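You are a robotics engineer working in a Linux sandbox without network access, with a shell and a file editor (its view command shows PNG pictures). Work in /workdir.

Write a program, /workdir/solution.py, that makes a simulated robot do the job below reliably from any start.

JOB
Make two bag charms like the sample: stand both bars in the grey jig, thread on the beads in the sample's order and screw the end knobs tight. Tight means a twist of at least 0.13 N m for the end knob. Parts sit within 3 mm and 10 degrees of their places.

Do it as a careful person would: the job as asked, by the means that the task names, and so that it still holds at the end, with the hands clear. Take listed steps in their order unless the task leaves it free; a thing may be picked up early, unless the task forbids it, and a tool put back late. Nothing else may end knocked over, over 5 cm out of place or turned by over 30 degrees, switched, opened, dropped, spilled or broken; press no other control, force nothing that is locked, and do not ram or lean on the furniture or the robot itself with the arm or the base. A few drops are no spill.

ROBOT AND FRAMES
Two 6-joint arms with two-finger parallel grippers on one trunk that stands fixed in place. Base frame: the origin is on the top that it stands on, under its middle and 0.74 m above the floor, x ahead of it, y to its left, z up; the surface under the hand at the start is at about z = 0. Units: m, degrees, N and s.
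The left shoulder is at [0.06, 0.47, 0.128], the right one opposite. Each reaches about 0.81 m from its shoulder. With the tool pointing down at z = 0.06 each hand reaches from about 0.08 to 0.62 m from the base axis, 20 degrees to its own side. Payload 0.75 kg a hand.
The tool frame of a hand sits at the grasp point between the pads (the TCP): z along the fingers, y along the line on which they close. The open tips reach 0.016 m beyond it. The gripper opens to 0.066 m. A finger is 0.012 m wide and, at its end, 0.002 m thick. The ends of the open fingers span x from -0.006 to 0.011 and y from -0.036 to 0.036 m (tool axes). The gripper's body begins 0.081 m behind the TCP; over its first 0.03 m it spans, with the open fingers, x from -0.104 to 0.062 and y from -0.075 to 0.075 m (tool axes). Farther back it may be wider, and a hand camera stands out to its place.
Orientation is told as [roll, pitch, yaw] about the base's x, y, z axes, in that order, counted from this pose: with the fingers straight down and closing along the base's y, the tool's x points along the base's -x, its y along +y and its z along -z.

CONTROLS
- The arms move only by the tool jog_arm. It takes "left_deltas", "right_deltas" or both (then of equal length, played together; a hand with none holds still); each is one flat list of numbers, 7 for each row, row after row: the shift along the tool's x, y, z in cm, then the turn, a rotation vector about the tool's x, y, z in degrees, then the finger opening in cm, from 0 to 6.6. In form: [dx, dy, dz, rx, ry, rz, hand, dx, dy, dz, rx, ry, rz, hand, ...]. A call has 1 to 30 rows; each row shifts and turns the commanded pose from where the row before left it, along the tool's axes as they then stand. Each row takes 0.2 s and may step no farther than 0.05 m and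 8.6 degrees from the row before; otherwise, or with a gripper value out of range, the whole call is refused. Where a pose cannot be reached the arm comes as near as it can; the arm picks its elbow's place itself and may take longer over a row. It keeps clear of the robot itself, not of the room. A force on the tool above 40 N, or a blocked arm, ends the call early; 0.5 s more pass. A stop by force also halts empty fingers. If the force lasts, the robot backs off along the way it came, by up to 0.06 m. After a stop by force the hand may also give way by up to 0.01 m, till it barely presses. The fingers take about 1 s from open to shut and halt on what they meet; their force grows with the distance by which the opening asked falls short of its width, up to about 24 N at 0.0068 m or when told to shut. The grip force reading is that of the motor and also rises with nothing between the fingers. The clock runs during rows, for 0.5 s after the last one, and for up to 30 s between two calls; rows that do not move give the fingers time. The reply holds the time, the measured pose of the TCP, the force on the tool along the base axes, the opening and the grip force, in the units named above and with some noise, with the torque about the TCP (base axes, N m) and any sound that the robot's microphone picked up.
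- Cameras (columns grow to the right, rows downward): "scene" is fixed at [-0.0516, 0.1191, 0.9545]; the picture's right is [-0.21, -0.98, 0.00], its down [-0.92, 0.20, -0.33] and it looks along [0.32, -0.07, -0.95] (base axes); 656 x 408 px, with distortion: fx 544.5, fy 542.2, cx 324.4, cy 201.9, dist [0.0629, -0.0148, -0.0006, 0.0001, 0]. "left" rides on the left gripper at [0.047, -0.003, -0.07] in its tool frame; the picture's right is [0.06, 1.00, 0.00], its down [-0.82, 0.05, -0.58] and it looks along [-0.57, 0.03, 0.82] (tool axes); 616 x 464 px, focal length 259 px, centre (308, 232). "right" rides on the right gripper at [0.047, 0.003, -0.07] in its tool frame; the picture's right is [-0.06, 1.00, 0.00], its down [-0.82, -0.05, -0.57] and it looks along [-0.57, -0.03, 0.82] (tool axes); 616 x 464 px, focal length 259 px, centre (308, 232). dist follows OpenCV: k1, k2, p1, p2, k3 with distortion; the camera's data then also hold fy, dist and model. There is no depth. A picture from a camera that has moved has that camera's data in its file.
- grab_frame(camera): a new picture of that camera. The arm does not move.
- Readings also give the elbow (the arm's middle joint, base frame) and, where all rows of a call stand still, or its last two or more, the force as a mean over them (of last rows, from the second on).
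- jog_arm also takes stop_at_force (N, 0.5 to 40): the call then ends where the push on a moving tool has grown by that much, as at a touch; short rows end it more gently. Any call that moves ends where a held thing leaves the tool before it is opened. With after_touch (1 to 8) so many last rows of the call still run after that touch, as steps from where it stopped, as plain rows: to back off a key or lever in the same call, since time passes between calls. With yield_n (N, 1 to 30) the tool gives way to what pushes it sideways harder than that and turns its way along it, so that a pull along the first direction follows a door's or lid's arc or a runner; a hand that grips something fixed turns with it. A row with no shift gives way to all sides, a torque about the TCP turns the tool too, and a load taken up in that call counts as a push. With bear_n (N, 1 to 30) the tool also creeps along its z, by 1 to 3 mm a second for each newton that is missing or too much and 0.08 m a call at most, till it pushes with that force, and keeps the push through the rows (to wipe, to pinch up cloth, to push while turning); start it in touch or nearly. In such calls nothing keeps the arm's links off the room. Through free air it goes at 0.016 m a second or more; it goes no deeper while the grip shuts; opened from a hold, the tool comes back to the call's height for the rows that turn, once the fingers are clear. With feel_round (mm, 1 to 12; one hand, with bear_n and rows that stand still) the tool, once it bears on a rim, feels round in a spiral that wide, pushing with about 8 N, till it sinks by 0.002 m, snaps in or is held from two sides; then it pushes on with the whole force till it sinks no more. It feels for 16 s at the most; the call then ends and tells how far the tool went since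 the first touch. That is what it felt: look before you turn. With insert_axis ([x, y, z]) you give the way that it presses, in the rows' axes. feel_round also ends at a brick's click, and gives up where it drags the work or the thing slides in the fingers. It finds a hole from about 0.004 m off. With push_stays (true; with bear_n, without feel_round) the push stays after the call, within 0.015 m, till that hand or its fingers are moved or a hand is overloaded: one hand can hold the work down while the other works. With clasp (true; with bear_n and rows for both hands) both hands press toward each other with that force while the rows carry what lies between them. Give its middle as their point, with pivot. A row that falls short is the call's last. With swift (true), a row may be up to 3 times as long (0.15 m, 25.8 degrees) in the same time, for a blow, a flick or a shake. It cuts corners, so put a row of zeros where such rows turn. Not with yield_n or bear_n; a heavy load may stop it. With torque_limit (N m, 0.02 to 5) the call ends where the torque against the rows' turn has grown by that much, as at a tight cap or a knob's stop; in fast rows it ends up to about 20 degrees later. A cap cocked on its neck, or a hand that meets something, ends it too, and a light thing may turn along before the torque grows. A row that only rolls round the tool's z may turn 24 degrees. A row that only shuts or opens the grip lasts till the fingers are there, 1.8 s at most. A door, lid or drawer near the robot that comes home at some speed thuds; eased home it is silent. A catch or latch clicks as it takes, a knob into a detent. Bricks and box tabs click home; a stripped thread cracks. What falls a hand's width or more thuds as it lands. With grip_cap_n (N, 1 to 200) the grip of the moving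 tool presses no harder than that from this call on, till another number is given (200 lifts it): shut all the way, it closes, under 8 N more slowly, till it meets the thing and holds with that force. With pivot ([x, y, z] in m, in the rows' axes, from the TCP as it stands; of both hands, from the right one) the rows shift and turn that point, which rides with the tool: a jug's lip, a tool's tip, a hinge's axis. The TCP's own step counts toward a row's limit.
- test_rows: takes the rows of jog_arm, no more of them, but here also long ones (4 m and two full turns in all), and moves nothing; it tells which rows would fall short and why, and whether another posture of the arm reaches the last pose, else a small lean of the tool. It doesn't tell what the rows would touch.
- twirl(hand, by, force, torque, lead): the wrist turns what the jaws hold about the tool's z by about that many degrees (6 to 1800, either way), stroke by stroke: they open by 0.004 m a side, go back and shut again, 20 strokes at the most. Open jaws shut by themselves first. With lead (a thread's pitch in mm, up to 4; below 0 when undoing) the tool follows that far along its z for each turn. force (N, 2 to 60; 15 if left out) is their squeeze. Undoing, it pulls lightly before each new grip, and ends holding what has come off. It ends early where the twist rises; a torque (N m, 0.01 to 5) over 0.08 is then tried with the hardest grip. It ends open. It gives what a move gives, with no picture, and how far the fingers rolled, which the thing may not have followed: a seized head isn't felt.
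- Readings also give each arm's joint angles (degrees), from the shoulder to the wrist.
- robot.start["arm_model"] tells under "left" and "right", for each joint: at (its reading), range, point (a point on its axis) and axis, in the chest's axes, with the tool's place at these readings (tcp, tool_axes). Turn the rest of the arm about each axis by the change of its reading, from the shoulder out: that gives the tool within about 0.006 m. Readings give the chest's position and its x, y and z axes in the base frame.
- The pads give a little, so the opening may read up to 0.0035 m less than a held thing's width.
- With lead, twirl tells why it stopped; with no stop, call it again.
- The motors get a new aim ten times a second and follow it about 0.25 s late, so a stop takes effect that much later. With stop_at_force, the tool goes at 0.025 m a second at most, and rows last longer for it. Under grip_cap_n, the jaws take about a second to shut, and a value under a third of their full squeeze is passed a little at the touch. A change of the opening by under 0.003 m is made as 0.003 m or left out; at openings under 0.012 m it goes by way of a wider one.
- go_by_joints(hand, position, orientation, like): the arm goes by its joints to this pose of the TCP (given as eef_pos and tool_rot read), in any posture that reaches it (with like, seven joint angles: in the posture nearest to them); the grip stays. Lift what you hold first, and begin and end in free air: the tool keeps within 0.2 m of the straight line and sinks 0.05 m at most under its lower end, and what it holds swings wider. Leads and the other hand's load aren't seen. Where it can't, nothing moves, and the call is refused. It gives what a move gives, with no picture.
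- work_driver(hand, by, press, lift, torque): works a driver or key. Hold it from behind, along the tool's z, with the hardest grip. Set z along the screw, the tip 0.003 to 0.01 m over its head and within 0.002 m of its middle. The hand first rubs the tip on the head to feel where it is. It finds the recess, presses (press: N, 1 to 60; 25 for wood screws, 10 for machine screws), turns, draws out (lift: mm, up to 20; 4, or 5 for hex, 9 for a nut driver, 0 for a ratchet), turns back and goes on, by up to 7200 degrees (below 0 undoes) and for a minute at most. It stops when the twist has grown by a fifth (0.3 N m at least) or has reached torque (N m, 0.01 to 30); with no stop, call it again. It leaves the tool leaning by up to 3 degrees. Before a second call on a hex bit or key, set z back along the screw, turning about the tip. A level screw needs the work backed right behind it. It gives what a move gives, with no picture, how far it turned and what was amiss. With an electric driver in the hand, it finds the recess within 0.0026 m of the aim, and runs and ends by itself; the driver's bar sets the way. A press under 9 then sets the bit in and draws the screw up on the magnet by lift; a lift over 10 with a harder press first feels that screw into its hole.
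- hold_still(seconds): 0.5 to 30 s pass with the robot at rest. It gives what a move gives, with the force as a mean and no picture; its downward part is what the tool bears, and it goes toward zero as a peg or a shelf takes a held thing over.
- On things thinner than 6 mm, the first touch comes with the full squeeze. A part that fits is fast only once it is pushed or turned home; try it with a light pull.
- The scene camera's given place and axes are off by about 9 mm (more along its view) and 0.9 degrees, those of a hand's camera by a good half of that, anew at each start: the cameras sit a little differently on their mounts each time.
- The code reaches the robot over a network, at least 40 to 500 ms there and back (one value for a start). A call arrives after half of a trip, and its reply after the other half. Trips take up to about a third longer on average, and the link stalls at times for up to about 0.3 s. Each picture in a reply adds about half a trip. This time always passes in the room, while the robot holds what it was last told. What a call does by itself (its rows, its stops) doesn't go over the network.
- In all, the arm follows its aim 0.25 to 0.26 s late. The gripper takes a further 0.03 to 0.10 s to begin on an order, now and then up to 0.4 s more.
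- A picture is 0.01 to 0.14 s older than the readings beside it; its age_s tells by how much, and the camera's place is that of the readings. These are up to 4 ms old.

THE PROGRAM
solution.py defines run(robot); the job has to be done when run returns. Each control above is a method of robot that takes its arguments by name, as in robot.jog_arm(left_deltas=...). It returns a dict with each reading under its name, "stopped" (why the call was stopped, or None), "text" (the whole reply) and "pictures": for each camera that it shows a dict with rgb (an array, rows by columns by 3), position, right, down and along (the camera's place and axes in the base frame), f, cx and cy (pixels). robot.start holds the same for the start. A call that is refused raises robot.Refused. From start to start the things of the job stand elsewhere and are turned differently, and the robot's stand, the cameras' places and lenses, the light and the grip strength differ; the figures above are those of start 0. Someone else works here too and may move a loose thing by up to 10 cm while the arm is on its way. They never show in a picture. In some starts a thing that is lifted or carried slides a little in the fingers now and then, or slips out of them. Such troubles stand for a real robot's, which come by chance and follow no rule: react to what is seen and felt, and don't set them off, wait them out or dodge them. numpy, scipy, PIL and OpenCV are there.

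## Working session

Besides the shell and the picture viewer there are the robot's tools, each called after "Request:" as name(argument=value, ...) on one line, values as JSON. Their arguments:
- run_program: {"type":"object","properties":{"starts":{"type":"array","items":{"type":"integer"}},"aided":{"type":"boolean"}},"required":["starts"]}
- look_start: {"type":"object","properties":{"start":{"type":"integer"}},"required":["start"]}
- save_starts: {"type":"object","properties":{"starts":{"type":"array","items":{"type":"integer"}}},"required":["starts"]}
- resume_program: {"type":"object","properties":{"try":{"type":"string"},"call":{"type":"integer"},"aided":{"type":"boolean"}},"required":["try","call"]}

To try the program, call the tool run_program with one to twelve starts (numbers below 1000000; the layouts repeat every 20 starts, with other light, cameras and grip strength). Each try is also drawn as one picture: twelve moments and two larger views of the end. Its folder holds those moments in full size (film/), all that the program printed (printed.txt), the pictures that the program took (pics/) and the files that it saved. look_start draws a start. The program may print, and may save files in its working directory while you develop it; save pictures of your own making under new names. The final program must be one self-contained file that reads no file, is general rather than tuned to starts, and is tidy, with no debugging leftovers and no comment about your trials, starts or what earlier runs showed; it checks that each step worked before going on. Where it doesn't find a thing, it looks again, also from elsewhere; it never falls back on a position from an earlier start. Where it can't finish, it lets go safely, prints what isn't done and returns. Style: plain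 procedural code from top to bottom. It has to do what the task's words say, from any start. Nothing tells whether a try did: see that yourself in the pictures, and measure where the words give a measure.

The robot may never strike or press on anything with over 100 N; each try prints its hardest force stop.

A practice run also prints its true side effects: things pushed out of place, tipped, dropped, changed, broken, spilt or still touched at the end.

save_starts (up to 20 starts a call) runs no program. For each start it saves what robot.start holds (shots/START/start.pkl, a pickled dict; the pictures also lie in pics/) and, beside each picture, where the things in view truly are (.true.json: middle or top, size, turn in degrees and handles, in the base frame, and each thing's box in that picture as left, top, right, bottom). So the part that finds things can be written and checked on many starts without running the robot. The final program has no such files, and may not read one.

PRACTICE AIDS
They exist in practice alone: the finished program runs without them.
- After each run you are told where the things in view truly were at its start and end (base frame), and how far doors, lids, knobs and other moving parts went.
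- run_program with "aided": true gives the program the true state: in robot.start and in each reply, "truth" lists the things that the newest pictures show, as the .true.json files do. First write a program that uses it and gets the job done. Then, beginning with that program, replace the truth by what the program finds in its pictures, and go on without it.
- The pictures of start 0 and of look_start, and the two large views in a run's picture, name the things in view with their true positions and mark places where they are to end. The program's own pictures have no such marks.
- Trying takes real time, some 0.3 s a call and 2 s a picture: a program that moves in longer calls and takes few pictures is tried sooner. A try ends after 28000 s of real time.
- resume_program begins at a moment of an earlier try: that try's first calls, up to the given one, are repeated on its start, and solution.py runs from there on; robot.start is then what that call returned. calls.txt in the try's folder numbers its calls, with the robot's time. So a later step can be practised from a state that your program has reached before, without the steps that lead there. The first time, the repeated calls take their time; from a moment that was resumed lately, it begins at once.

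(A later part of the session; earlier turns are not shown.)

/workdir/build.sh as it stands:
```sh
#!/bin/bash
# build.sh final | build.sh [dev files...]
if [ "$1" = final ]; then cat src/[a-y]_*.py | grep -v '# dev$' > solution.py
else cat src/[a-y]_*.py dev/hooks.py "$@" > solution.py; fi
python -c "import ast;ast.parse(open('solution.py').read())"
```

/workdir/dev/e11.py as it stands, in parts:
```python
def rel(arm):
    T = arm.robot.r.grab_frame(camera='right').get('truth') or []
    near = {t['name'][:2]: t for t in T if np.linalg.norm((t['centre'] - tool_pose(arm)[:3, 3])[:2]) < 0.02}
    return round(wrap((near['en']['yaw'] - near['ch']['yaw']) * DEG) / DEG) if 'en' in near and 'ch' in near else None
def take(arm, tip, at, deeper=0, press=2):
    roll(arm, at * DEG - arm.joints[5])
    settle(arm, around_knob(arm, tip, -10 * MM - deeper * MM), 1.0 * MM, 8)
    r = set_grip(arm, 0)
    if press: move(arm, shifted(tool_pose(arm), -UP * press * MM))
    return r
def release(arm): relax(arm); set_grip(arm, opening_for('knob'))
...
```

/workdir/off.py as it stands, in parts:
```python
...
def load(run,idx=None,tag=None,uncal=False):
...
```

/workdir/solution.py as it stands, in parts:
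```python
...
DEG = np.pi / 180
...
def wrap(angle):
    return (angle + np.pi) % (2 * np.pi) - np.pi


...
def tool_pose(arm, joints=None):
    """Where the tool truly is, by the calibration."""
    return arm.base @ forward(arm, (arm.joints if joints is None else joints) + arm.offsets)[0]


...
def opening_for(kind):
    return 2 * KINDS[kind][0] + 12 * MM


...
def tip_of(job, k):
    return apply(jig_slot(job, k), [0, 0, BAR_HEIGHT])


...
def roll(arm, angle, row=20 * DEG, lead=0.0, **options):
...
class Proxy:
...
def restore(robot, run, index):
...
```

```bash
cd /workdir && for s in 45 54; do echo == $s; grep -n -E "stroke|TIGHT|KNOB|TROUBLE|regrip" runs/049_start$s/log.txt | cut -c1-200 | tail -70; done
```

```text
== 45
443:[770 1028s v104]    stroke 49.6 of 50 Tz 0.0 w 0.0 STOP 
444:[772 1031s v104] TIGHTENED not, turned 3710 [0, 11, 0, 12, 0, 3, 0]
445:[774 1034s v104]  regrip miss out/side/up [ 0.61  0.18 -0.79] rot [ 0.2 -0.  -0.4] Fz -7.0 w 27.0
447:[777 1038s v104]    stroke 34.5 of 220 Tz -0.07 w 13.9 STOP 
448:[781 1043s v104]  regrip miss out/side/up [-0.25 -0.55 -0.59] rot [0.3 0.  0.4] Fz -3.1 w 27.0
450:[784 1047s v104]    stroke 49.8 of 50 Tz 0.0 w 0.0 STOP 
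451:[788 1052s v104]  regrip miss out/side/up [-0.21 -0.08 -0.94] rot [-0.1  0.1  0. ] Fz -5.9 w 27.0
452:[791 1055s v104]    stroke 48.6 of 50 Tz 0.13 w 13.7  
453:[796 1061s v104]  regrip miss out/side/up [ 0.07  0.5  -0.11] rot [ 0.  -0.1 -0.1] Fz -3.9 w 27.4
454:[799 1065s v104]    stroke 49.1 of 50 Tz 0.08 w 13.7  
455:[802 1069s v104]  regrip miss out/side/up [ 0.55  0.28 -1.37] rot [ 0.3 -0.2 -0. ] Fz -1.3 w 27.6
456:[805 1072s v104]    stroke 48.9 of 50 Tz 0.13 w 13.7  
457:[810 1078s v104]  regrip miss out/side/up [1.19 0.38 0.41] rot [ 0.1 -0.3 -0.6] Fz -4.9 w 27.6
458:[813 1082s v104]    stroke 48.7 of 50 Tz 0.17 w 13.7  
459:[815 1084s v104] TIGHTENED turned 3989 [0, 13, 8, 13, 17]
461:[818 1087s v105] KNOB on bar 0.53 c1.00 s0.79 [-0.13 -0.35 -0.07]
485:[846 1128s v112] KNOB on bar 0.62 c1.00 s0.81 [ 0.24  0.02 -0.1 ]
486:[849 1133s v112]  regrip miss out/side/up [ 0.96  0.05 -0.52] rot [ 0.  -0.2 -0. ] Fz 2.2 w 27.0
487:[852 1141s v112]    stroke 219.0 of 220 Tz 0.04 w 13.9  
488:[855 1146s v112]  regrip miss out/side/up [-1.02  0.49 -0.46] rot [ 0.1 -0.  -0. ] Fz -0.8 w 26.8
489:[858 1153s v112]    stroke 220.0 of 220 Tz 0.0 w 13.9  
490:[861 1159s v112]  regrip miss out/side/up [-0.51 -0.48 -0.79] rot [0.4 0.1 0. ] Fz -1.8 w 26.8
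491:[864 1167s v112]    stroke 219.3 of 220 Tz 0.02 w 13.9  
492:[867 1172s v112]  regrip miss out/side/up [-0.15  0.19 -0.18] rot [ 0.4 -0.1 -0. ] Fz -1.8 w 27.0
493:[870 1178s v112]    stroke 219.7 of 220 Tz 0.06 w 13.9  
494:[873 1184s v112]  regrip miss out/side/up [0.32 0.73 0.65] rot [ 0.3 -0.  -0. ] Fz -2.2 w 27.0
495:[876 1190s v112]    stroke 219.3 of 220 Tz -0.01 w 13.9  
496:[880 1196s v112]  regrip miss out/side/up [0.03 0.78 0.17] rot [ 0.3 -0.   0. ] Fz -3.1 w 27.0
497:[883 1203s v112]    stroke 219.4 of 220 Tz 0.04 w 13.9  
498:[886 1208s v112]  regrip miss out/side/up [ 0.19 -0.45  0.81] rot [ 0.5 -0.1 -0. ] Fz -2.4 w 27.0
499:[889 1216s v112]    stroke 219.9 of 220 Tz 0.0 w 13.9  
500:[892 1222s v112]  regrip miss out/side/up [-0.37  0.02  0.95] rot [ 0.5 -0.  -0. ] Fz -2.5 w 26.8
501:[895 1228s v112]    stroke 219.7 of 220 Tz 0.06 w 13.7  
502:[898 1233s v112]  regrip miss out/side/up [-0.22 -0.6   0.7 ] rot [0.6 0.2 0. ] Fz -1.8 w 26.8
503:[901 1241s v112]    stroke 219.5 of 220 Tz 0.1 w 13.7  
504:[905 1247s v112]  regrip miss out/side/up [ 0.06 -0.27  0.14] rot [ 0.  -0.  -0.3] Fz -2.2 w 26.6
505:[908 1250s v112]    stroke 49.6 of 50 Tz 0.06 w 13.7  
506:[912 1256s v112]  regrip miss out/side/up [-1.12 -0.46  0.01] rot [-0.2  0.2 -0.1] Fz -0.4 w 26.8
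507:[915 1260s v112]    stroke 49.7 of 50 Tz 0.05 w 13.7  
508:[918 1263s v112]  regrip miss out/side/up [-0.31 -0.01 -0.28] rot [-0.2 -0.1  0. ] Fz -1.1 w 26.8
509:[921 1267s v112]    stroke 49.2 of 50 Tz 0.05 w 13.7  
510:[923 1269s v112] TIGHTENED not, turned 2124 [6, 5, 5]
511:[924 1272s v112]  regrip miss out/side/up [ 0.24 -0.03 -0.25] rot [ 0.2 -0.  -0. ] Fz -2.3 w 27.6
513:[927 1277s v112]    stroke 67.8 of 220 Tz 0.0 w 13.9 STOP 
514:[930 1280s v112]  regrip miss out/side/up [ 0.64  0.95 -0.46] rot [ 0.1 -0.3 -0. ] Fz 1.8 w 26.8
515:[933 1284s v112]    stroke 48.8 of 50 Tz 0.09 w 14.1  
516:[937 1289s v112]  regrip miss out/side/up [-0.87  0.74 -0.86] rot [-0.2  0.4 -0.5] Fz -3.5 w 27.0
517:[940 1292s v112]    stroke 48.8 of 50 Tz 0.16 w 13.9  
518:[943 1296s v112]  regrip miss out/side/up [-0.04  0.36 -1.57] rot [-0.2  0.3 -0. ] Fz -0.4 w 26.8
519:[946 1300s v112]    stroke 48.7 of 50 Tz 0.16 w 13.9  
520:[949 1304s v112]  regrip miss out/side/up [ 0.04  0.25 -2.13] rot [-0.   0.2 -0. ] Fz -1.1 w 26.8
521:[952 1307s v112]    stroke 48.3 of 50 Tz 0.15 w 13.7  
522:[956 1312s v112]  regrip miss out/side/up [-0.48  0.15 -0.94] rot [-0.1  0.3 -0.1] Fz -5.9 w 27.6
524:[959 1316s v112]    stroke 49.9 of 50 Tz 0.0 w 0.0 STOP 
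525:[963 1321s v112]  regrip miss out/side/up [-0.07  0.69 -2.04] rot [-0.1  0.3 -0.7] Fz -3.6 w 27.0
526:[966 1324s v112]    stroke 48.4 of 50 Tz 0.17 w 13.7  
527:[972 1331s v112]  regrip miss out/side/up [ 0.   -0.06  0.61] rot [ 0.  -0.1 -0.1] Fz -0.8 w 26.8
529:[975 1335s v112]    stroke 50.2 of 50 Tz 0.0 w 0.0 STOP 
530:[981 1342s v112]  regrip miss out/side/up [ 0.41 -0.97 -0.18] rot [ 0.1 -0.1  0.1] Fz 1.7 w 27.0
531:[984 1346s v112]    stroke 48.6 of 50 Tz 0.12 w 13.7  
532:[988 1350s v112]  regrip miss out/side/up [-0.03  0.44 -1.04] rot [-0.3  0.   0. ] Fz -5.3 w 26.6
533:[991 1354s v112]    stroke 50.2 of 50 Tz -0.06 w 10.3  
535:[995 1360s v112]  regrip miss out/side/up [-0.16  0.7  -1.03] rot [-0.1  0.2 -0.4] Fz -0.4 w 27.0
537:[998 1364s v112]    stroke 49.9 of 50 Tz 0.0 w 0.0 STOP 
538:[1003 1370s v112]  regrip miss out/side/up [ 0.53 -0.37 -1.21] rot [ 0.   0.1 -0.2] Fz -4.8 w 27.0
539:[1006 1373s v112]    stroke 49.0 of 50 Tz 0.11 w 13.9  
540:[1010 1378s v112]  regrip miss out/side/up [ 0.44 -0.35 -0.54] rot [-0.1  0.2 -0.4] Fz -6.3 w 26.8
541:[1013 1382s v112]    stroke 48.8 of 50 Tz 0.14 w 13.9  
542:[1015 1384s v112] TIGHTENED turned 2782 [9, 16, 16, 15, 0, 17, 0, 12, -6, 0, 11, 14]
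544:[1019 1388s v113] KNOB on bar 0.65 c1.00 s0.82 [ 0.   0.1 -0.1]
== 54
315:[429 519s v104] KNOB on bar 0.55 c1.00 s0.83 [ 0.72 -0.47 -0.07]
316:[433 524s v104]  regrip miss out/side/up [0.41 0.65 1.23] rot [-0.1 -0.  -0.1] Fz -6.4 w 26.9
317:[436 530s v104]    stroke 219.4 of 220 Tz 0.03 w 13.9  
318:[440 536s v104]  regrip miss out/side/up [ 0.38 -0.95  0.43] rot [ 0.3  0.2 -0.6] Fz 4.0 w 26.9
319:[443 542s v104]    stroke 220.0 of 220 Tz 0.0 w 14.1  
320:[446 547s v104]  regrip miss out/side/up [-0.11 -0.24  0.17] rot [0.1 0.2 0. ] Fz -1.5 w 27.1
321:[449 553s v104]    stroke 219.7 of 220 Tz 0.0 w 14.1  
322:[452 558s v104]  regrip miss out/side/up [ 0.7  -0.07  0.19] rot [0.3 0.1 0. ] Fz -1.7 w 27.1
323:[455 565s v104]    stroke 219.4 of 220 Tz 0.03 w 14.1  
324:[458 570s v104]  regrip miss out/side/up [-0.21 -0.75  0.5 ] rot [0.6 0.1 0. ] Fz -2.4 w 27.1
325:[461 576s v104]    stroke 219.6 of 220 Tz 0.04 w 13.9  
326:[465 582s v104]  regrip miss out/side/up [ 0.11  0.74 -0.24] rot [-0.1 -0.  -0.2] Fz -2.0 w 26.9
327:[468 588s v104]    stroke 219.2 of 220 Tz 0.01 w 13.7  
328:[471 593s v104]  regrip miss out/side/up [ 0.21  0.24 -0.43] rot [ 0.2 -0.1 -0. ] Fz -0.7 w 26.7
329:[474 600s v104]    stroke 218.9 of 220 Tz 0.06 w 13.9  
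330:[477 605s v104]  regrip miss out/side/up [-0.58  0.94 -0.5 ] rot [ 0.2 -0.1 -0. ] Fz -0.1 w 26.9
331:[480 611s v104]    stroke 219.3 of 220 Tz 0.04 w 13.9  
332:[483 616s v104]  regrip miss out/side/up [ 0.21  0.93 -0.37] rot [0.1 0.1 0. ] Fz -0.8 w 26.9
333:[486 623s v104]    stroke 219.4 of 220 Tz 0.08 w 13.9  
334:[490 629s v104]  regrip miss out/side/up [ 0.79  0.03 -0.34] rot [ 0.   0.1 -0.5] Fz -1.6 w 26.9
336:[493 637s v104]    stroke 211.3 of 220 Tz 0.01 w 13.9 STOP 
337:[496 641s v104]  regrip miss out/side/up [ 0.35 -0.15 -1.58] rot [0.2 0.1 0. ] Fz 0.2 w 26.9
338:[499 645s v104]    stroke 48.3 of 50 Tz 0.21 w 13.9  
339:[505 651s v104]  regrip miss out/side/up [-1.04  0.02 -0.86] rot [-0.2  0.2  0.2] Fz -5.4 w 26.9
340:[508 654s v104]    stroke 48.7 of 50 Tz 0.25 w 13.9  
341:[511 658s v104]  regrip miss out/side/up [ 0.44  0.65 -1.58] rot [0.1 0.  0. ] Fz 0.8 w 26.9
342:[514 661s v104]    stroke 48.5 of 50 Tz 0.17 w 13.9  
343:[518 666s v104]  regrip miss out/side/up [-0.29 -0.47 -0.08] rot [-0.   0.  -0.1] Fz -6.6 w 26.7
344:[521 669s v104]    stroke 48.2 of 50 Tz 0.14 w 14.1  
345:[525 674s v104]  regrip miss out/side/up [-0.8   0.38 -0.86] rot [-0.   0.3 -0.5] Fz -2.1 w 26.9
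346:[528 677s v104]    stroke 48.6 of 50 Tz 0.16 w 13.7  
347:[530 679s v104] TIGHTENED turned 2428 [21, 25, 17, 14, 16]
349:[533 682s v105] KNOB on bar 0.28 c0.00 s0.33 [-5.21 -5.74 -0.  ]
350:[533 682s v105] TROUBLE screw_knob a knob is not to be seen on its bar [197.82 -54.77 153.22]
352:[538 687s v106] KNOB on bar 0.23 c0.00 s0.33 [-5.87 -5.96  0.01]
353:[538 687s v106] TROUBLE screw_knob a knob has not stayed on its bar [196.92 -54.56 149.18]
376:[566 725s v112] KNOB on bar 0.35 c0.06 s0.38 [-1.49 -6.13 -0.02]
377:[566 725s v112] TROUBLE screw_knob a knob has not stayed on its bar [197.91 -55.48 153.89]
423:[616 783s v128] KNOB on bar 0.33 c0.20 s0.61 [ 3.69  5.61 -0.05]
424:[616 783s v128] TROUBLE screw_knob a knob has not stayed on its bar [198.21 -53.48 152.61]
475:[723 939s v175] TROUBLE screw_knob a knob part cannot be picked up [250.02  22.13  65.62]
511:[799 1049s v210] TROUBLE screw_knob a knob part cannot be picked up [246.33  -7.83  61.92]
```

```bash
cd /workdir && cat > dev/e16.py <<'EOF'
exec(open('/workdir/dev/e11.py').read().split('def run(')[0])
def run(robot):
    robot = Proxy(robot)
    job = restore(robot, RUN, VIEW); arm = job.right; arm.grip = opening_for('knob'); arm.lead = np.zeros(6)
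    k = int(np.argmin([np.linalg.norm(tip_of(job, j)[:2] - tool_pose(arm)[:2, 3]) for j in (0, 1)]))
    tip = tip_of(job, k)
    def state():
        T = arm.robot.r.grab_frame(camera='right').get('truth') or []
        near = {t['name'][:2]: t for t in T if np.linalg.norm((t['centre'] - tool_pose(arm)[:3, 3])[:2]) < 0.02}
        return '%s/t%s' % (round(wrap((near['en']['yaw'] - near['ch']['yaw']) * DEG) / DEG), near['ch']['tilt']) if 'en' in near and 'ch' in near else None
    print('start', state())
    def back():
        take(arm, tip, 40); roll(arm, -80 * DEG, 15 * DEG); release(arm)
    for name, angle, row, kw in (('25 swift', 25, 25, {'swift': True}), ('23', 23, 23, {}), ('2x15', 30, 15, {}), ('2x18', 36, 18, {}), ('18', 18, 18, {})):
        back(); out = [state()]
        take(arm, tip, -40, 0, 0); roll(arm, 80 * DEG, 4 * DEG, torque_limit=0.07); release(arm); out.append(state())
        for n in range(5):
            take(arm, tip, (n * 72 + 90) % 180 - 90 - angle / 2, 0, 2)
            r = roll(arm, angle * DEG, row * DEG, **kw)
            release(arm); out.append('%s:%.2f%s' % (state(), r['right_torque'][2], 'S' if r['stopped'] else ''))
        print(name, out)
EOF
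./build.sh dev/e16.py; echo "RUN, VIEW = '042_start37', 5" >> solution.py
```

```text
(no output)
```

Request:
resume_program(try="042_start37", call=207, aided=true)

```text
start 37: the program ran to its end; ended at 562 s after 306 calls; force stops 0; side effects: none; picture: runs/052_start37/film.png
truly, at the start (base frame, m): beading jig middle [0.201, -0.018, 0.012], turned -175.0 degrees; charm bar middle [0.275, -0.114, 0.055], turned -73.0 degrees; teal bead middle [0.357, 0.29, 0.011], turned 113.0 degrees; white bead middle [0.391, 0.211, 0.009], turned 113.0 degrees; pink bead middle [0.272, 0.253, 0.012], turned 113.0 degrees; yellow bead middle [0.306, 0.174, 0.009], turned 113.0 degrees; blue bead middle [0.289, 0.214, 0.011], turned 113.0 degrees; charm bar middle [0.29, -0.161, 0.055], turned -73.0 degrees; teal bead middle [0.298, 0.311, 0.011], turned 113.0 degrees; white bead middle [0.332, 0.232, 0.009], turned 113.0 degrees; pink bead middle [0.349, 0.192, 0.012], turned 113.0 degrees; yellow bead middle [0.255, 0.293, 0.009], turned 113.0 degrees; blue bead middle [0.374, 0.25, 0.011], turned 113.0 degrees; end knob middle [0.383, -0.102, 0.008], turned 97.0 degrees; end knob middle [0.211, -0.131, 0.008], turned 79.0 degrees; rack side middle [0.312, -0.475, 0.085], turned -90.0 degrees
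truly, at the end (base frame, m): beading jig middle [0.201, -0.018, 0.012], turned -175.0 degrees; charm bar middle [0.236, -0.015, 0.057], turned -175.0 degrees; teal bead middle [0.357, 0.29, 0.011], turned 113.0 degrees; white bead middle [0.391, 0.211, 0.009], turned 113.0 degrees; pink bead middle [0.272, 0.253, 0.012], turned 113.0 degrees; yellow bead middle [0.306, 0.174, 0.009], turned 113.0 degrees; blue bead middle [0.289, 0.214, 0.011], turned 113.0 degrees; charm bar middle [0.166, -0.021, 0.057], turned -176.0 degrees; teal bead middle [0.298, 0.311, 0.011], turned 113.0 degrees; white bead middle [0.332, 0.232, 0.009], turned 113.0 degrees; pink bead middle [0.349, 0.192, 0.012], turned 113.0 degrees; yellow bead middle [0.255, 0.293, 0.009], turned 113.0 degrees; blue bead middle [0.374, 0.25, 0.011], turned 113.0 degrees; end knob middle [0.166, -0.021, 0.104], turned 137.0 degrees; bar holder middle [0.283, -0.138, 0.011], turned -72.0 degrees; sample charm middle [0.368, -0.004, 0.075], turned -78.0 degrees
start 138/t0
25 swift ['-144/t0', '139/t0', '115/t0:0.04', '91/t0:0.05', '66/t0:-0.03', '42/t0:0.05', '17/t0:0.04']
23 ['95/t0', '18/t0', '-5/t0:-0.02', '-26/t0:0.10', '-40/t0:0.17', '-40/t0:0.16', '-43/t0:0.15']
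2x15 ['-43/t0', '-43/t0', '-43/t0:0.13', '-43/t0:0.14', '-43/t0:0.19', '-44/t0:0.17', '-44/t0:0.12']
2x18 ['-44/t0', '-45/t0', '-44/t0:0.16', '-45/t0:0.11', '-45/t0:0.20', '-44/t0:0.13', '-45/t1:0.13']
18 ['-44/t0', '-44/t0', '-45/t0:0.14', '-47/t1:0.14', '-47/t0:0.12', '-46/t0:0.08', '-47/t0:0.15']
```

```bash
cd /workdir && cat > dev/e16.py <<'EOF'
exec(open('/workdir/dev/e11.py').read().split('def run(')[0])
def run(robot):
    robot = Proxy(robot)
    job = restore(robot, RUN, VIEW); arm = job.right; arm.grip = opening_for('knob'); arm.lead = np.zeros(6)
    k = int(np.argmin([np.linalg.norm(tip_of(job, j)[:2] - tool_pose(arm)[:2, 3]) for j in (0, 1)]))
    tip = tip_of(job, k)
    def state():
        T = arm.robot.r.grab_frame(camera='right').get('truth') or []
        near = {t['name'][:2]: t for t in T if np.linalg.norm((t['centre'] - tool_pose(arm)[:3, 3])[:2]) < 0.02}
        return '%s/t%s' % (round(wrap((near['en']['yaw'] - near['ch']['yaw']) * DEG) / DEG), near['ch']['tilt']) if 'en' in near and 'ch' in near else None
    print('start', state())
    def back():
        for n in range(6):
            take(arm, tip, 40 - 50 * (n % 2)); roll(arm, -50 * DEG, 25 * DEG, swift=True); release(arm)
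            if rel(arm) > -25: break
    take(arm, tip, -70, 0, 0); roll(arm, 140 * DEG, 10 * DEG); release(arm)
    for name, angle, row, kw in (('25 swift', 25, 25, {'swift': True}), ('23', 23, 23, {}), ('2x15', 30, 15, {}), ('2x18', 36, 18, {}), ('25 swift', 25, 25, {'swift': True})):
        out = [state()]
        take(arm, tip, -40, 0, 0); roll(arm, (rel(arm) + 36) * DEG, 4 * DEG); release(arm); out.append(state())
        for n in range(5):
            take(arm, tip, (n * 72 + 90) % 180 - 90 - angle / 2, 0, 2)
            r = roll(arm, angle * DEG, row * DEG, **kw)
            release(arm); out.append('%s:%.2f%s' % (state(), r['right_torque'][2], 'S' if r['stopped'] else ''))
        print(name, out)
        back()
EOF
./build.sh dev/e16.py; echo "RUN, VIEW = '042_start37', 5" >> solution.py
```

```text
(no output)
```

Request:
resume_program(try="042_start37", call=207, aided=true)

```text
start 37: the program ran to its end; ended at 648 s after 419 calls; force stops 0; side effects: none; picture: runs/053_start37/film.png
truly, at the start (base frame, m): beading jig middle [0.201, -0.018, 0.012], turned -175.0 degrees; charm bar middle [0.275, -0.114, 0.055], turned -73.0 degrees; teal bead middle [0.357, 0.29, 0.011], turned 113.0 degrees; white bead middle [0.391, 0.211, 0.009], turned 113.0 degrees; pink bead middle [0.272, 0.253, 0.012], turned 113.0 degrees; yellow bead middle [0.306, 0.174, 0.009], turned 113.0 degrees; blue bead middle [0.289, 0.214, 0.011], turned 113.0 degrees; charm bar middle [0.29, -0.161, 0.055], turned -73.0 degrees; teal bead middle [0.298, 0.311, 0.011], turned 113.0 degrees; white bead middle [0.332, 0.232, 0.009], turned 113.0 degrees; pink bead middle [0.349, 0.192, 0.012], turned 113.0 degrees; yellow bead middle [0.255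, 0.293, 0.009], turned 113.0 degrees; blue bead middle [0.374, 0.25, 0.011], turned 113.0 degrees; end knob middle [0.383, -0.102, 0.008], turned 97.0 degrees; end knob middle [0.211, -0.131, 0.008], turned 79.0 degrees; rack side middle [0.312, -0.475, 0.085], turned -90.0 degrees
truly, at the end (base frame, m): beading jig middle [0.201, -0.018, 0.012], turned -175.0 degrees; charm bar middle [0.236, -0.015, 0.057], turned -175.0 degrees; teal bead middle [0.357, 0.29, 0.011], turned 113.0 degrees; white bead middle [0.391, 0.211, 0.009], turned 113.0 degrees; pink bead middle [0.272, 0.253, 0.012], turned 113.0 degrees; yellow bead middle [0.306, 0.174, 0.009], turned 113.0 degrees; blue bead middle [0.289, 0.214, 0.011], turned 113.0 degrees; charm bar middle [0.166, -0.021, 0.057], turned -174.0 degrees; teal bead middle [0.298, 0.311, 0.011], turned 113.0 degrees; white bead middle [0.332, 0.232, 0.009], turned 113.0 degrees; pink bead middle [0.349, 0.192, 0.012], turned 113.0 degrees; yellow bead middle [0.255, 0.293, 0.009], turned 113.0 degrees; blue bead middle [0.374, 0.25, 0.011], turned 113.0 degrees; end knob middle [0.166, -0.021, 0.104], turned -165.0 degrees; bar holder middle [0.283, -0.138, 0.011], turned -72.0 degrees; sample charm middle [0.368, -0.004, 0.075], turned -78.0 degrees
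start 138/t0
25 swift ['-2/t0', '-33/t0', '-39/t0:0.13', '-42/t0:0.11', '-43/t0:0.20', '-43/t0:0.08', '-44/t1:0.13']
23 ['5/t0', '-30/t0', '-40/t0:0.09', '-42/t0:0.11', '-43/t0:0.17', '-43/t0:0.14', '-44/t0:0.19']
2x15 ['5/t0', '-31/t0', '-40/t0:0.14', '-42/t0:0.13', '-42/t0:0.16', '-42/t0:0.14', '-44/t0:0.17']
2x18 ['-3/t0', '-30/t0', '-40/t0:0.16', '-43/t0:0.10', '-44/t0:0.20', '-44/t0:0.16', '-45/t0:0.10']
25 swift ['3/t0', '-30/t0', '-39/t0:0.09', '-45/t0:0.07', '-45/t0:0.20', '-45/t0:0.09', '-46/t0:0.21']
```

```bash
cd /workdir && ls shots | tr '\n' ' ' && cat > t51.py <<'EOF'
import json,glob,numpy as np
for s in range(20):
    f=glob.glob('shots/%d/pics/*scene*.true.json'%s) or glob.glob('shots/%d/**/*scene*.true.json'%s,recursive=True)
    T=json.load(open(f[0])); T=T if isinstance(T,list) else T.get('things',T)
    g=lambda n:[t for t in T if n in t['name']]
    j=g('jig')[0]; c=np.array(j['centre'][:2]); a=np.radians(j['yaw']); u=np.array([np.cos(a),np.sin(a)])
    sl=[c+u*0.035,c-u*0.035]
    R=np.array([0.06,-0.47]);L=np.array([0.06,0.47])
    h=g('holder'); bars=[np.array(b['centre'][:2]) for b in g('charm bar')]
    print(s,'jig',c,j['yaw'],'R',[round(np.linalg.norm(x-R),3) for x in sl],'L',[round(np.linalg.norm(x-L),3) for x in sl],'bars R',[round(np.linalg.norm(x-R),3) for x in bars],'L',[round(np.linalg.norm(x-L),3) for x in bars],'knobs',[b['centre'][:2] for b in g('knob')], 'rack',[b['centre'][:2] for b in g('rack')])
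EOF
python t51.py; grep -n -E "cal|dq|TROUBLE|bar|jig|holder" runs/049_start51/log.txt | head -40 | cut -c1-220
```

```text
0 1 10 11 12 13 14 15 16 17 18 19 2 3 4 5 6 7 8 9 0 jig [ 0.217 -0.044] 161.0 R [np.float64(0.455), np.float64(0.456)] L [np.float64(0.518), np.float64(0.559)] bars R [np.float64(0.336), np.float64(0.292)] L [np.float64(0.637), np.float64(0.687)] knobs [[0.334, -0.214], [0.401, -0.242]] rack []
1 jig [ 0.311 -0.051] 178.0 R [np.float64(0.472), np.float64(0.506)] L [np.float64(0.563), np.float64(0.595)] bars R [np.float64(0.358), np.float64(0.33)] L [np.float64(0.639), np.float64(0.688)] knobs [[0.213, -0.08], [0.373, -0.252]] rack []
2 jig [ 0.211 -0.025] -49.0 R [np.float64(0.453), np.float64(0.488)] L [np.float64(0.55), np.float64(0.486)] bars R [np.float64(0.407), np.float64(0.377)] L [np.float64(0.701), np.float64(0.748)] knobs [[0.264, -0.144], [0.371, -0.3]] rack []
3 jig [ 0.248 -0.03 ] -56.0 R [np.float64(0.46), np.float64(0.498)] L [np.float64(0.568), np.float64(0.5)] bars R [np.float64(0.358), np.float64(0.312)] L [np.float64(0.645), np.float64(0.692)] knobs [[0.368, -0.206], [0.255, -0.311]] rack []
4 jig [ 0.187 -0.056] -33.0 R [np.float64(0.425), np.float64(0.444)] L [np.float64(0.567), np.float64(0.516)] bars R [np.float64(0.389), np.float64(0.377)] L [np.float64(0.724), np.float64(0.774)] knobs [[0.325, -0.111], [0.189, -0.261]] rack []
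5 jig [ 0.159 -0.07 ] -74.0 R [np.float64(0.382), np.float64(0.443)] L [np.float64(0.584), np.float64(0.514)] bars R [np.float64(0.4), np.float64(0.351)] L [np.float64(0.636), np.float64(0.677)] knobs [[0.456, -0.053], [0.391, -0.187]] rack []
6 jig [ 0.2   -0.014] 117.0 R [np.float64(0.503), np.float64(0.453)] L [np.float64(0.47), np.float64(0.538)] bars R [np.float64(0.349), np.float64(0.3)] L [np.float64(0.616), np.float64(0.663)] knobs [[0.39, -0.151], [0.287, -0.186]] rack []
7 jig [0.2   0.037] 148.0 R [np.float64(0.537), np.float64(0.517)] L [np.float64(0.429), np.float64(0.482)] bars R [np.float64(0.361), np.float64(0.311)] L [np.float64(0.649), np.float64(0.687)] knobs [[0.268, -0.066], [0.116, -0.108]] rack []
8 jig [ 0.177 -0.043] -37.0 R [np.float64(0.431), np.float64(0.457)] L [np.float64(0.553), np.float64(0.5)] bars R [np.float64(0.313), np.float64(0.29)] L [np.float64(0.677), np.float64(0.725)] knobs [[0.305, -0.096], [0.403, -0.153]] rack []
9 jig [ 0.315 -0.049] -152.0 R [np.float64(0.462), np.float64(0.523)] L [np.float64(0.58), np.float64(0.578)] bars R [np.float64(0.408), np.float64(0.36)] L [np.float64(0.57), np.float64(0.617)] knobs [[0.253, -0.221], [0.341, -0.147]] rack []
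10 jig [ 0.175 -0.042] -76.0 R [np.float64(0.413), np.float64(0.474)] L [np.float64(0.56), np.float64(0.49)] bars R [np.float64(0.335), np.float64(0.295)] L [np.float64(0.646), np.float64(0.695)] knobs [[0.278, -0.16], [0.281, -0.218]] rack [[0.262, -0.455]]
11 jig [0.233 0.047] -34.0 R [np.float64(0.537), np.float64(0.556)] L [np.float64(0.486), np.float64(0.428)] bars R [np.float64(0.41), np.float64(0.372)] L [np.float64(0.581), np.float64(0.631)] knobs [[0.362, 0.05], [0.299, -0.194]] rack [[0.312, -0.425]]
12 jig [ 0.159 -0.142] -95.0 R [np.float64(0.308), np.float64(0.377)] L [np.float64(0.654), np.float64(0.586)] bars R [np.float64(0.479), np.float64(0.446)] L [np.float64(0.58), np.float64(0.63)] knobs [[0.247, -0.172], [0.2, -0.29]] rack []
13 jig [ 0.245 -0.017] 177.0 R [np.float64(0.479), np.float64(0.502)] L [np.float64(0.508), np.float64(0.536)] bars R [np.float64(0.409), np.float64(0.395)] L [np.float64(0.715), np.float64(0.765)] knobs [[0.161, -0.094], [0.261, -0.288]] rack [[0.312, -0.455], [0.312, -0.525], [0.405, -0.365]]
14 jig [ 0.168 -0.04 ] -30.0 R [np.float64(0.435), np.float64(0.454)] L [np.float64(0.545), np.float64(0.499)] bars R [np.float64(0.352), np.float64(0.33)] L [np.float64(0.65), np.float64(0.698)] knobs [[0.383, -0.104], [0.306, -0.316]] rack []
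15 jig [ 0.206 -0.055] -160.0 R [np.float64(0.419), np.float64(0.463)] L [np.float64(0.549), np.float64(0.543)] bars R [np.float64(0.32), np.float64(0.271)] L [np.float64(0.651), np.float64(0.69)] knobs [[0.246, -0.198], [0.326, -0.271]] rack []
16 jig [ 0.165 -0.053] 26.0 R [np.float64(0.453), np.float64(0.408)] L [np.float64(0.526), np.float64(0.543)] bars R [np.float64(0.277)] L [np.float64(0.679)] knobs [[0.247, -0.163], [0.247, -0.292]] rack []
17 jig [ 0.201 -0.018] -175.0 R [np.float64(0.461), np.float64(0.488)] L [np.float64(0.502), np.float64(0.516)] bars R [np.float64(0.416), np.float64(0.385)] L [np.float64(0.622), np.float64(0.672)] knobs [[0.383, -0.102], [0.211, -0.131]] rack []
18 jig [ 0.291 -0.018] -105.0 R [np.float64(0.473), np.float64(0.542)] L [np.float64(0.567), np.float64(0.514)] bars R [np.float64(0.377), np.float64(0.35)] L [np.float64(0.701), np.float64(0.751)] knobs [[0.173, -0.094], [0.036, -0.264]] rack [[0.262, -0.455]]
19 jig [ 0.237 -0.041] 122.0 R [np.float64(0.485), np.float64(0.445)] L [np.float64(0.507), np.float64(0.575)] bars R [np.float64(0.317), np.float64(0.274)] L [np.float64(0.708), np.float64(0.755)] knobs [[0.288, -0.15], [0.327, -0.283]] rack []
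1:[23 36s v10] right dq [-0.18 -0.05 -0.4   2.75 -0.96 -4.34] cam [-0.31 -2.39  6.21] [-0.07  0.34 -0.23] base [ 0.05 -0.02  3.04] [ 0.53  0.2  -0.  ]
4:[56 96s v26] left dq [ 0.58 -0.   -0.16 -2.65 -0.72  0.22] cam [ 3.31  0.59 -5.7 ] [-0.49  0.26  0.12] base [-4.76  0.29 -0.44] [0.08 0.15 0.24]
6:[61 111s v28] holder 0.97 [-0.24 -0.01 -1.07  0.01  0.06  0.15] True
7:[63 112s v29] holder 0.97 [-0.27 -0.28  0.74  0.01  0.07 -0.1 ] True
8:[65 114s v29] bar grasp miss out/side/up [-0.64 -0.7  -0.68] rot [ 0.1 -0.   0.2] Fz 3.7 w 23.7
10:[71 119s v30]   jig 0.78 n58 [-0.74 -0.6   0.54 -0.    0.01  0.18]
11:[74 121s v31]   jig 0.79 n52 [-0.06  0.26 -0.32  0.   -0.04 -0.09]
13:[81 127s v31] bar in miss out/side/up [ 0.3   0.25 -0.08] rot [ 0.1 -0.1 -0.1] Fz 3.0 w 2.4
14:[86 130s v32]   jig 0.89 n96 [ 0.26 -0.01  0.23  0.    0.1   0.06]
15:[88 133s v33] holder 0.98 [-0.47  0.29 -0.42  0.01 -0.09  0.3 ] True
16:[90 134s v34] holder 0.93 [ 0.12 -0.04  0.24  0.03 -0.1  -0.  ] True
17:[92 136s v34] bar grasp miss out/side/up [-0.09 -0.55  0.19] rot [ 0.2 -0.1  0.1] Fz 5.5 w 24.3
18:[96 139s v34] TROUBLE move_bar the jig's slot is out of reach [ 232.03 -132.32  111.06]
19:[106 148s v35] holder 0.99 [-0.01  0.28 -0.86  0.01  0.05 -0.26] True
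20:[108 149s v36] holder 0.98 [-0.16 -0.31  0.64  0.01  0.05 -0.12] False
21:[110 150s v36] bar grasp miss out/side/up [ 0.63  0.71 -0.53] rot [ 0.1 -0.  -0.1] Fz 3.5 w 23.7
22:[111 151s v36] TROUBLE move_bar the fingers have not closed on a bar [216.88 -85.97  61.04]
23:[115 155s v37] holder 0.99 [ 0.19  0.32  0.13  0.01 -0.1   0.21] True
24:[117 156s v38] holder 1.00 [-0.1  -0.23  0.47  0.02 -0.04  0.06] True
25:[119 158s v38] bar grasp miss out/side/up [ 0.16 -0.54 -0.96] rot [ 0.1 -0.3 -0. ] Fz 5.1 w 24.0
26:[120 159s v38] TROUBLE move_bar the fingers have not closed on a bar [ 231.66 -133.2    60.43]
27:[124 163s v39] holder 0.98 [ 0.06  0.12 -0.5   0.01 -0.08 -0.06] True
28:[126 164s v40] holder 0.92 [-0.04 -0.1   0.05  0.03 -0.02 -0.  ] True
29:[128 166s v40] bar grasp miss out/side/up [-0.91 -0.24  0.23] rot [0.  0.  0.2] Fz 3.7 w 24.0
30:[129 167s v40] TROUBLE move_bar the fingers have not closed on a bar [ 231.64 -135.03   62.19]
31:[133 170s v41] holder 0.99 [-0.05  0.27 -0.21  0.01 -0.07 -0.08] True
32:[135 172s v42] holder 0.97 [ 0.17  0.03  0.16  0.04 -0.04  0.14] True
33:[140 176s v42] bar grasp miss out/side/up [-1.04 -0.16 -0.15] rot [0.  0.2 0.1] Fz 2.8 w 24.0
34:[141 177s v42] TROUBLE move_bar the fingers have not closed on a bar [ 230.2  -135.43   61.36]
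35:[145 180s v43] holder 0.98 [-0.19 -0.07 -0.06  0.01 -0.08 -0.05] True
36:[147 181s v44] holder 0.95 [ 0.07 -0.05  0.35  0.01 -0.01  0.04] True
37:[149 183s v44] bar grasp miss out/side/up [ 0.55 -0.34 -0.65] rot [ 0.3 -0.3 -0.3] Fz 3.7 w 24.0
38:[150 184s v44] TROUBLE move_bar the fingers have not closed on a bar [ 231.89 -134.04   61.45]
```

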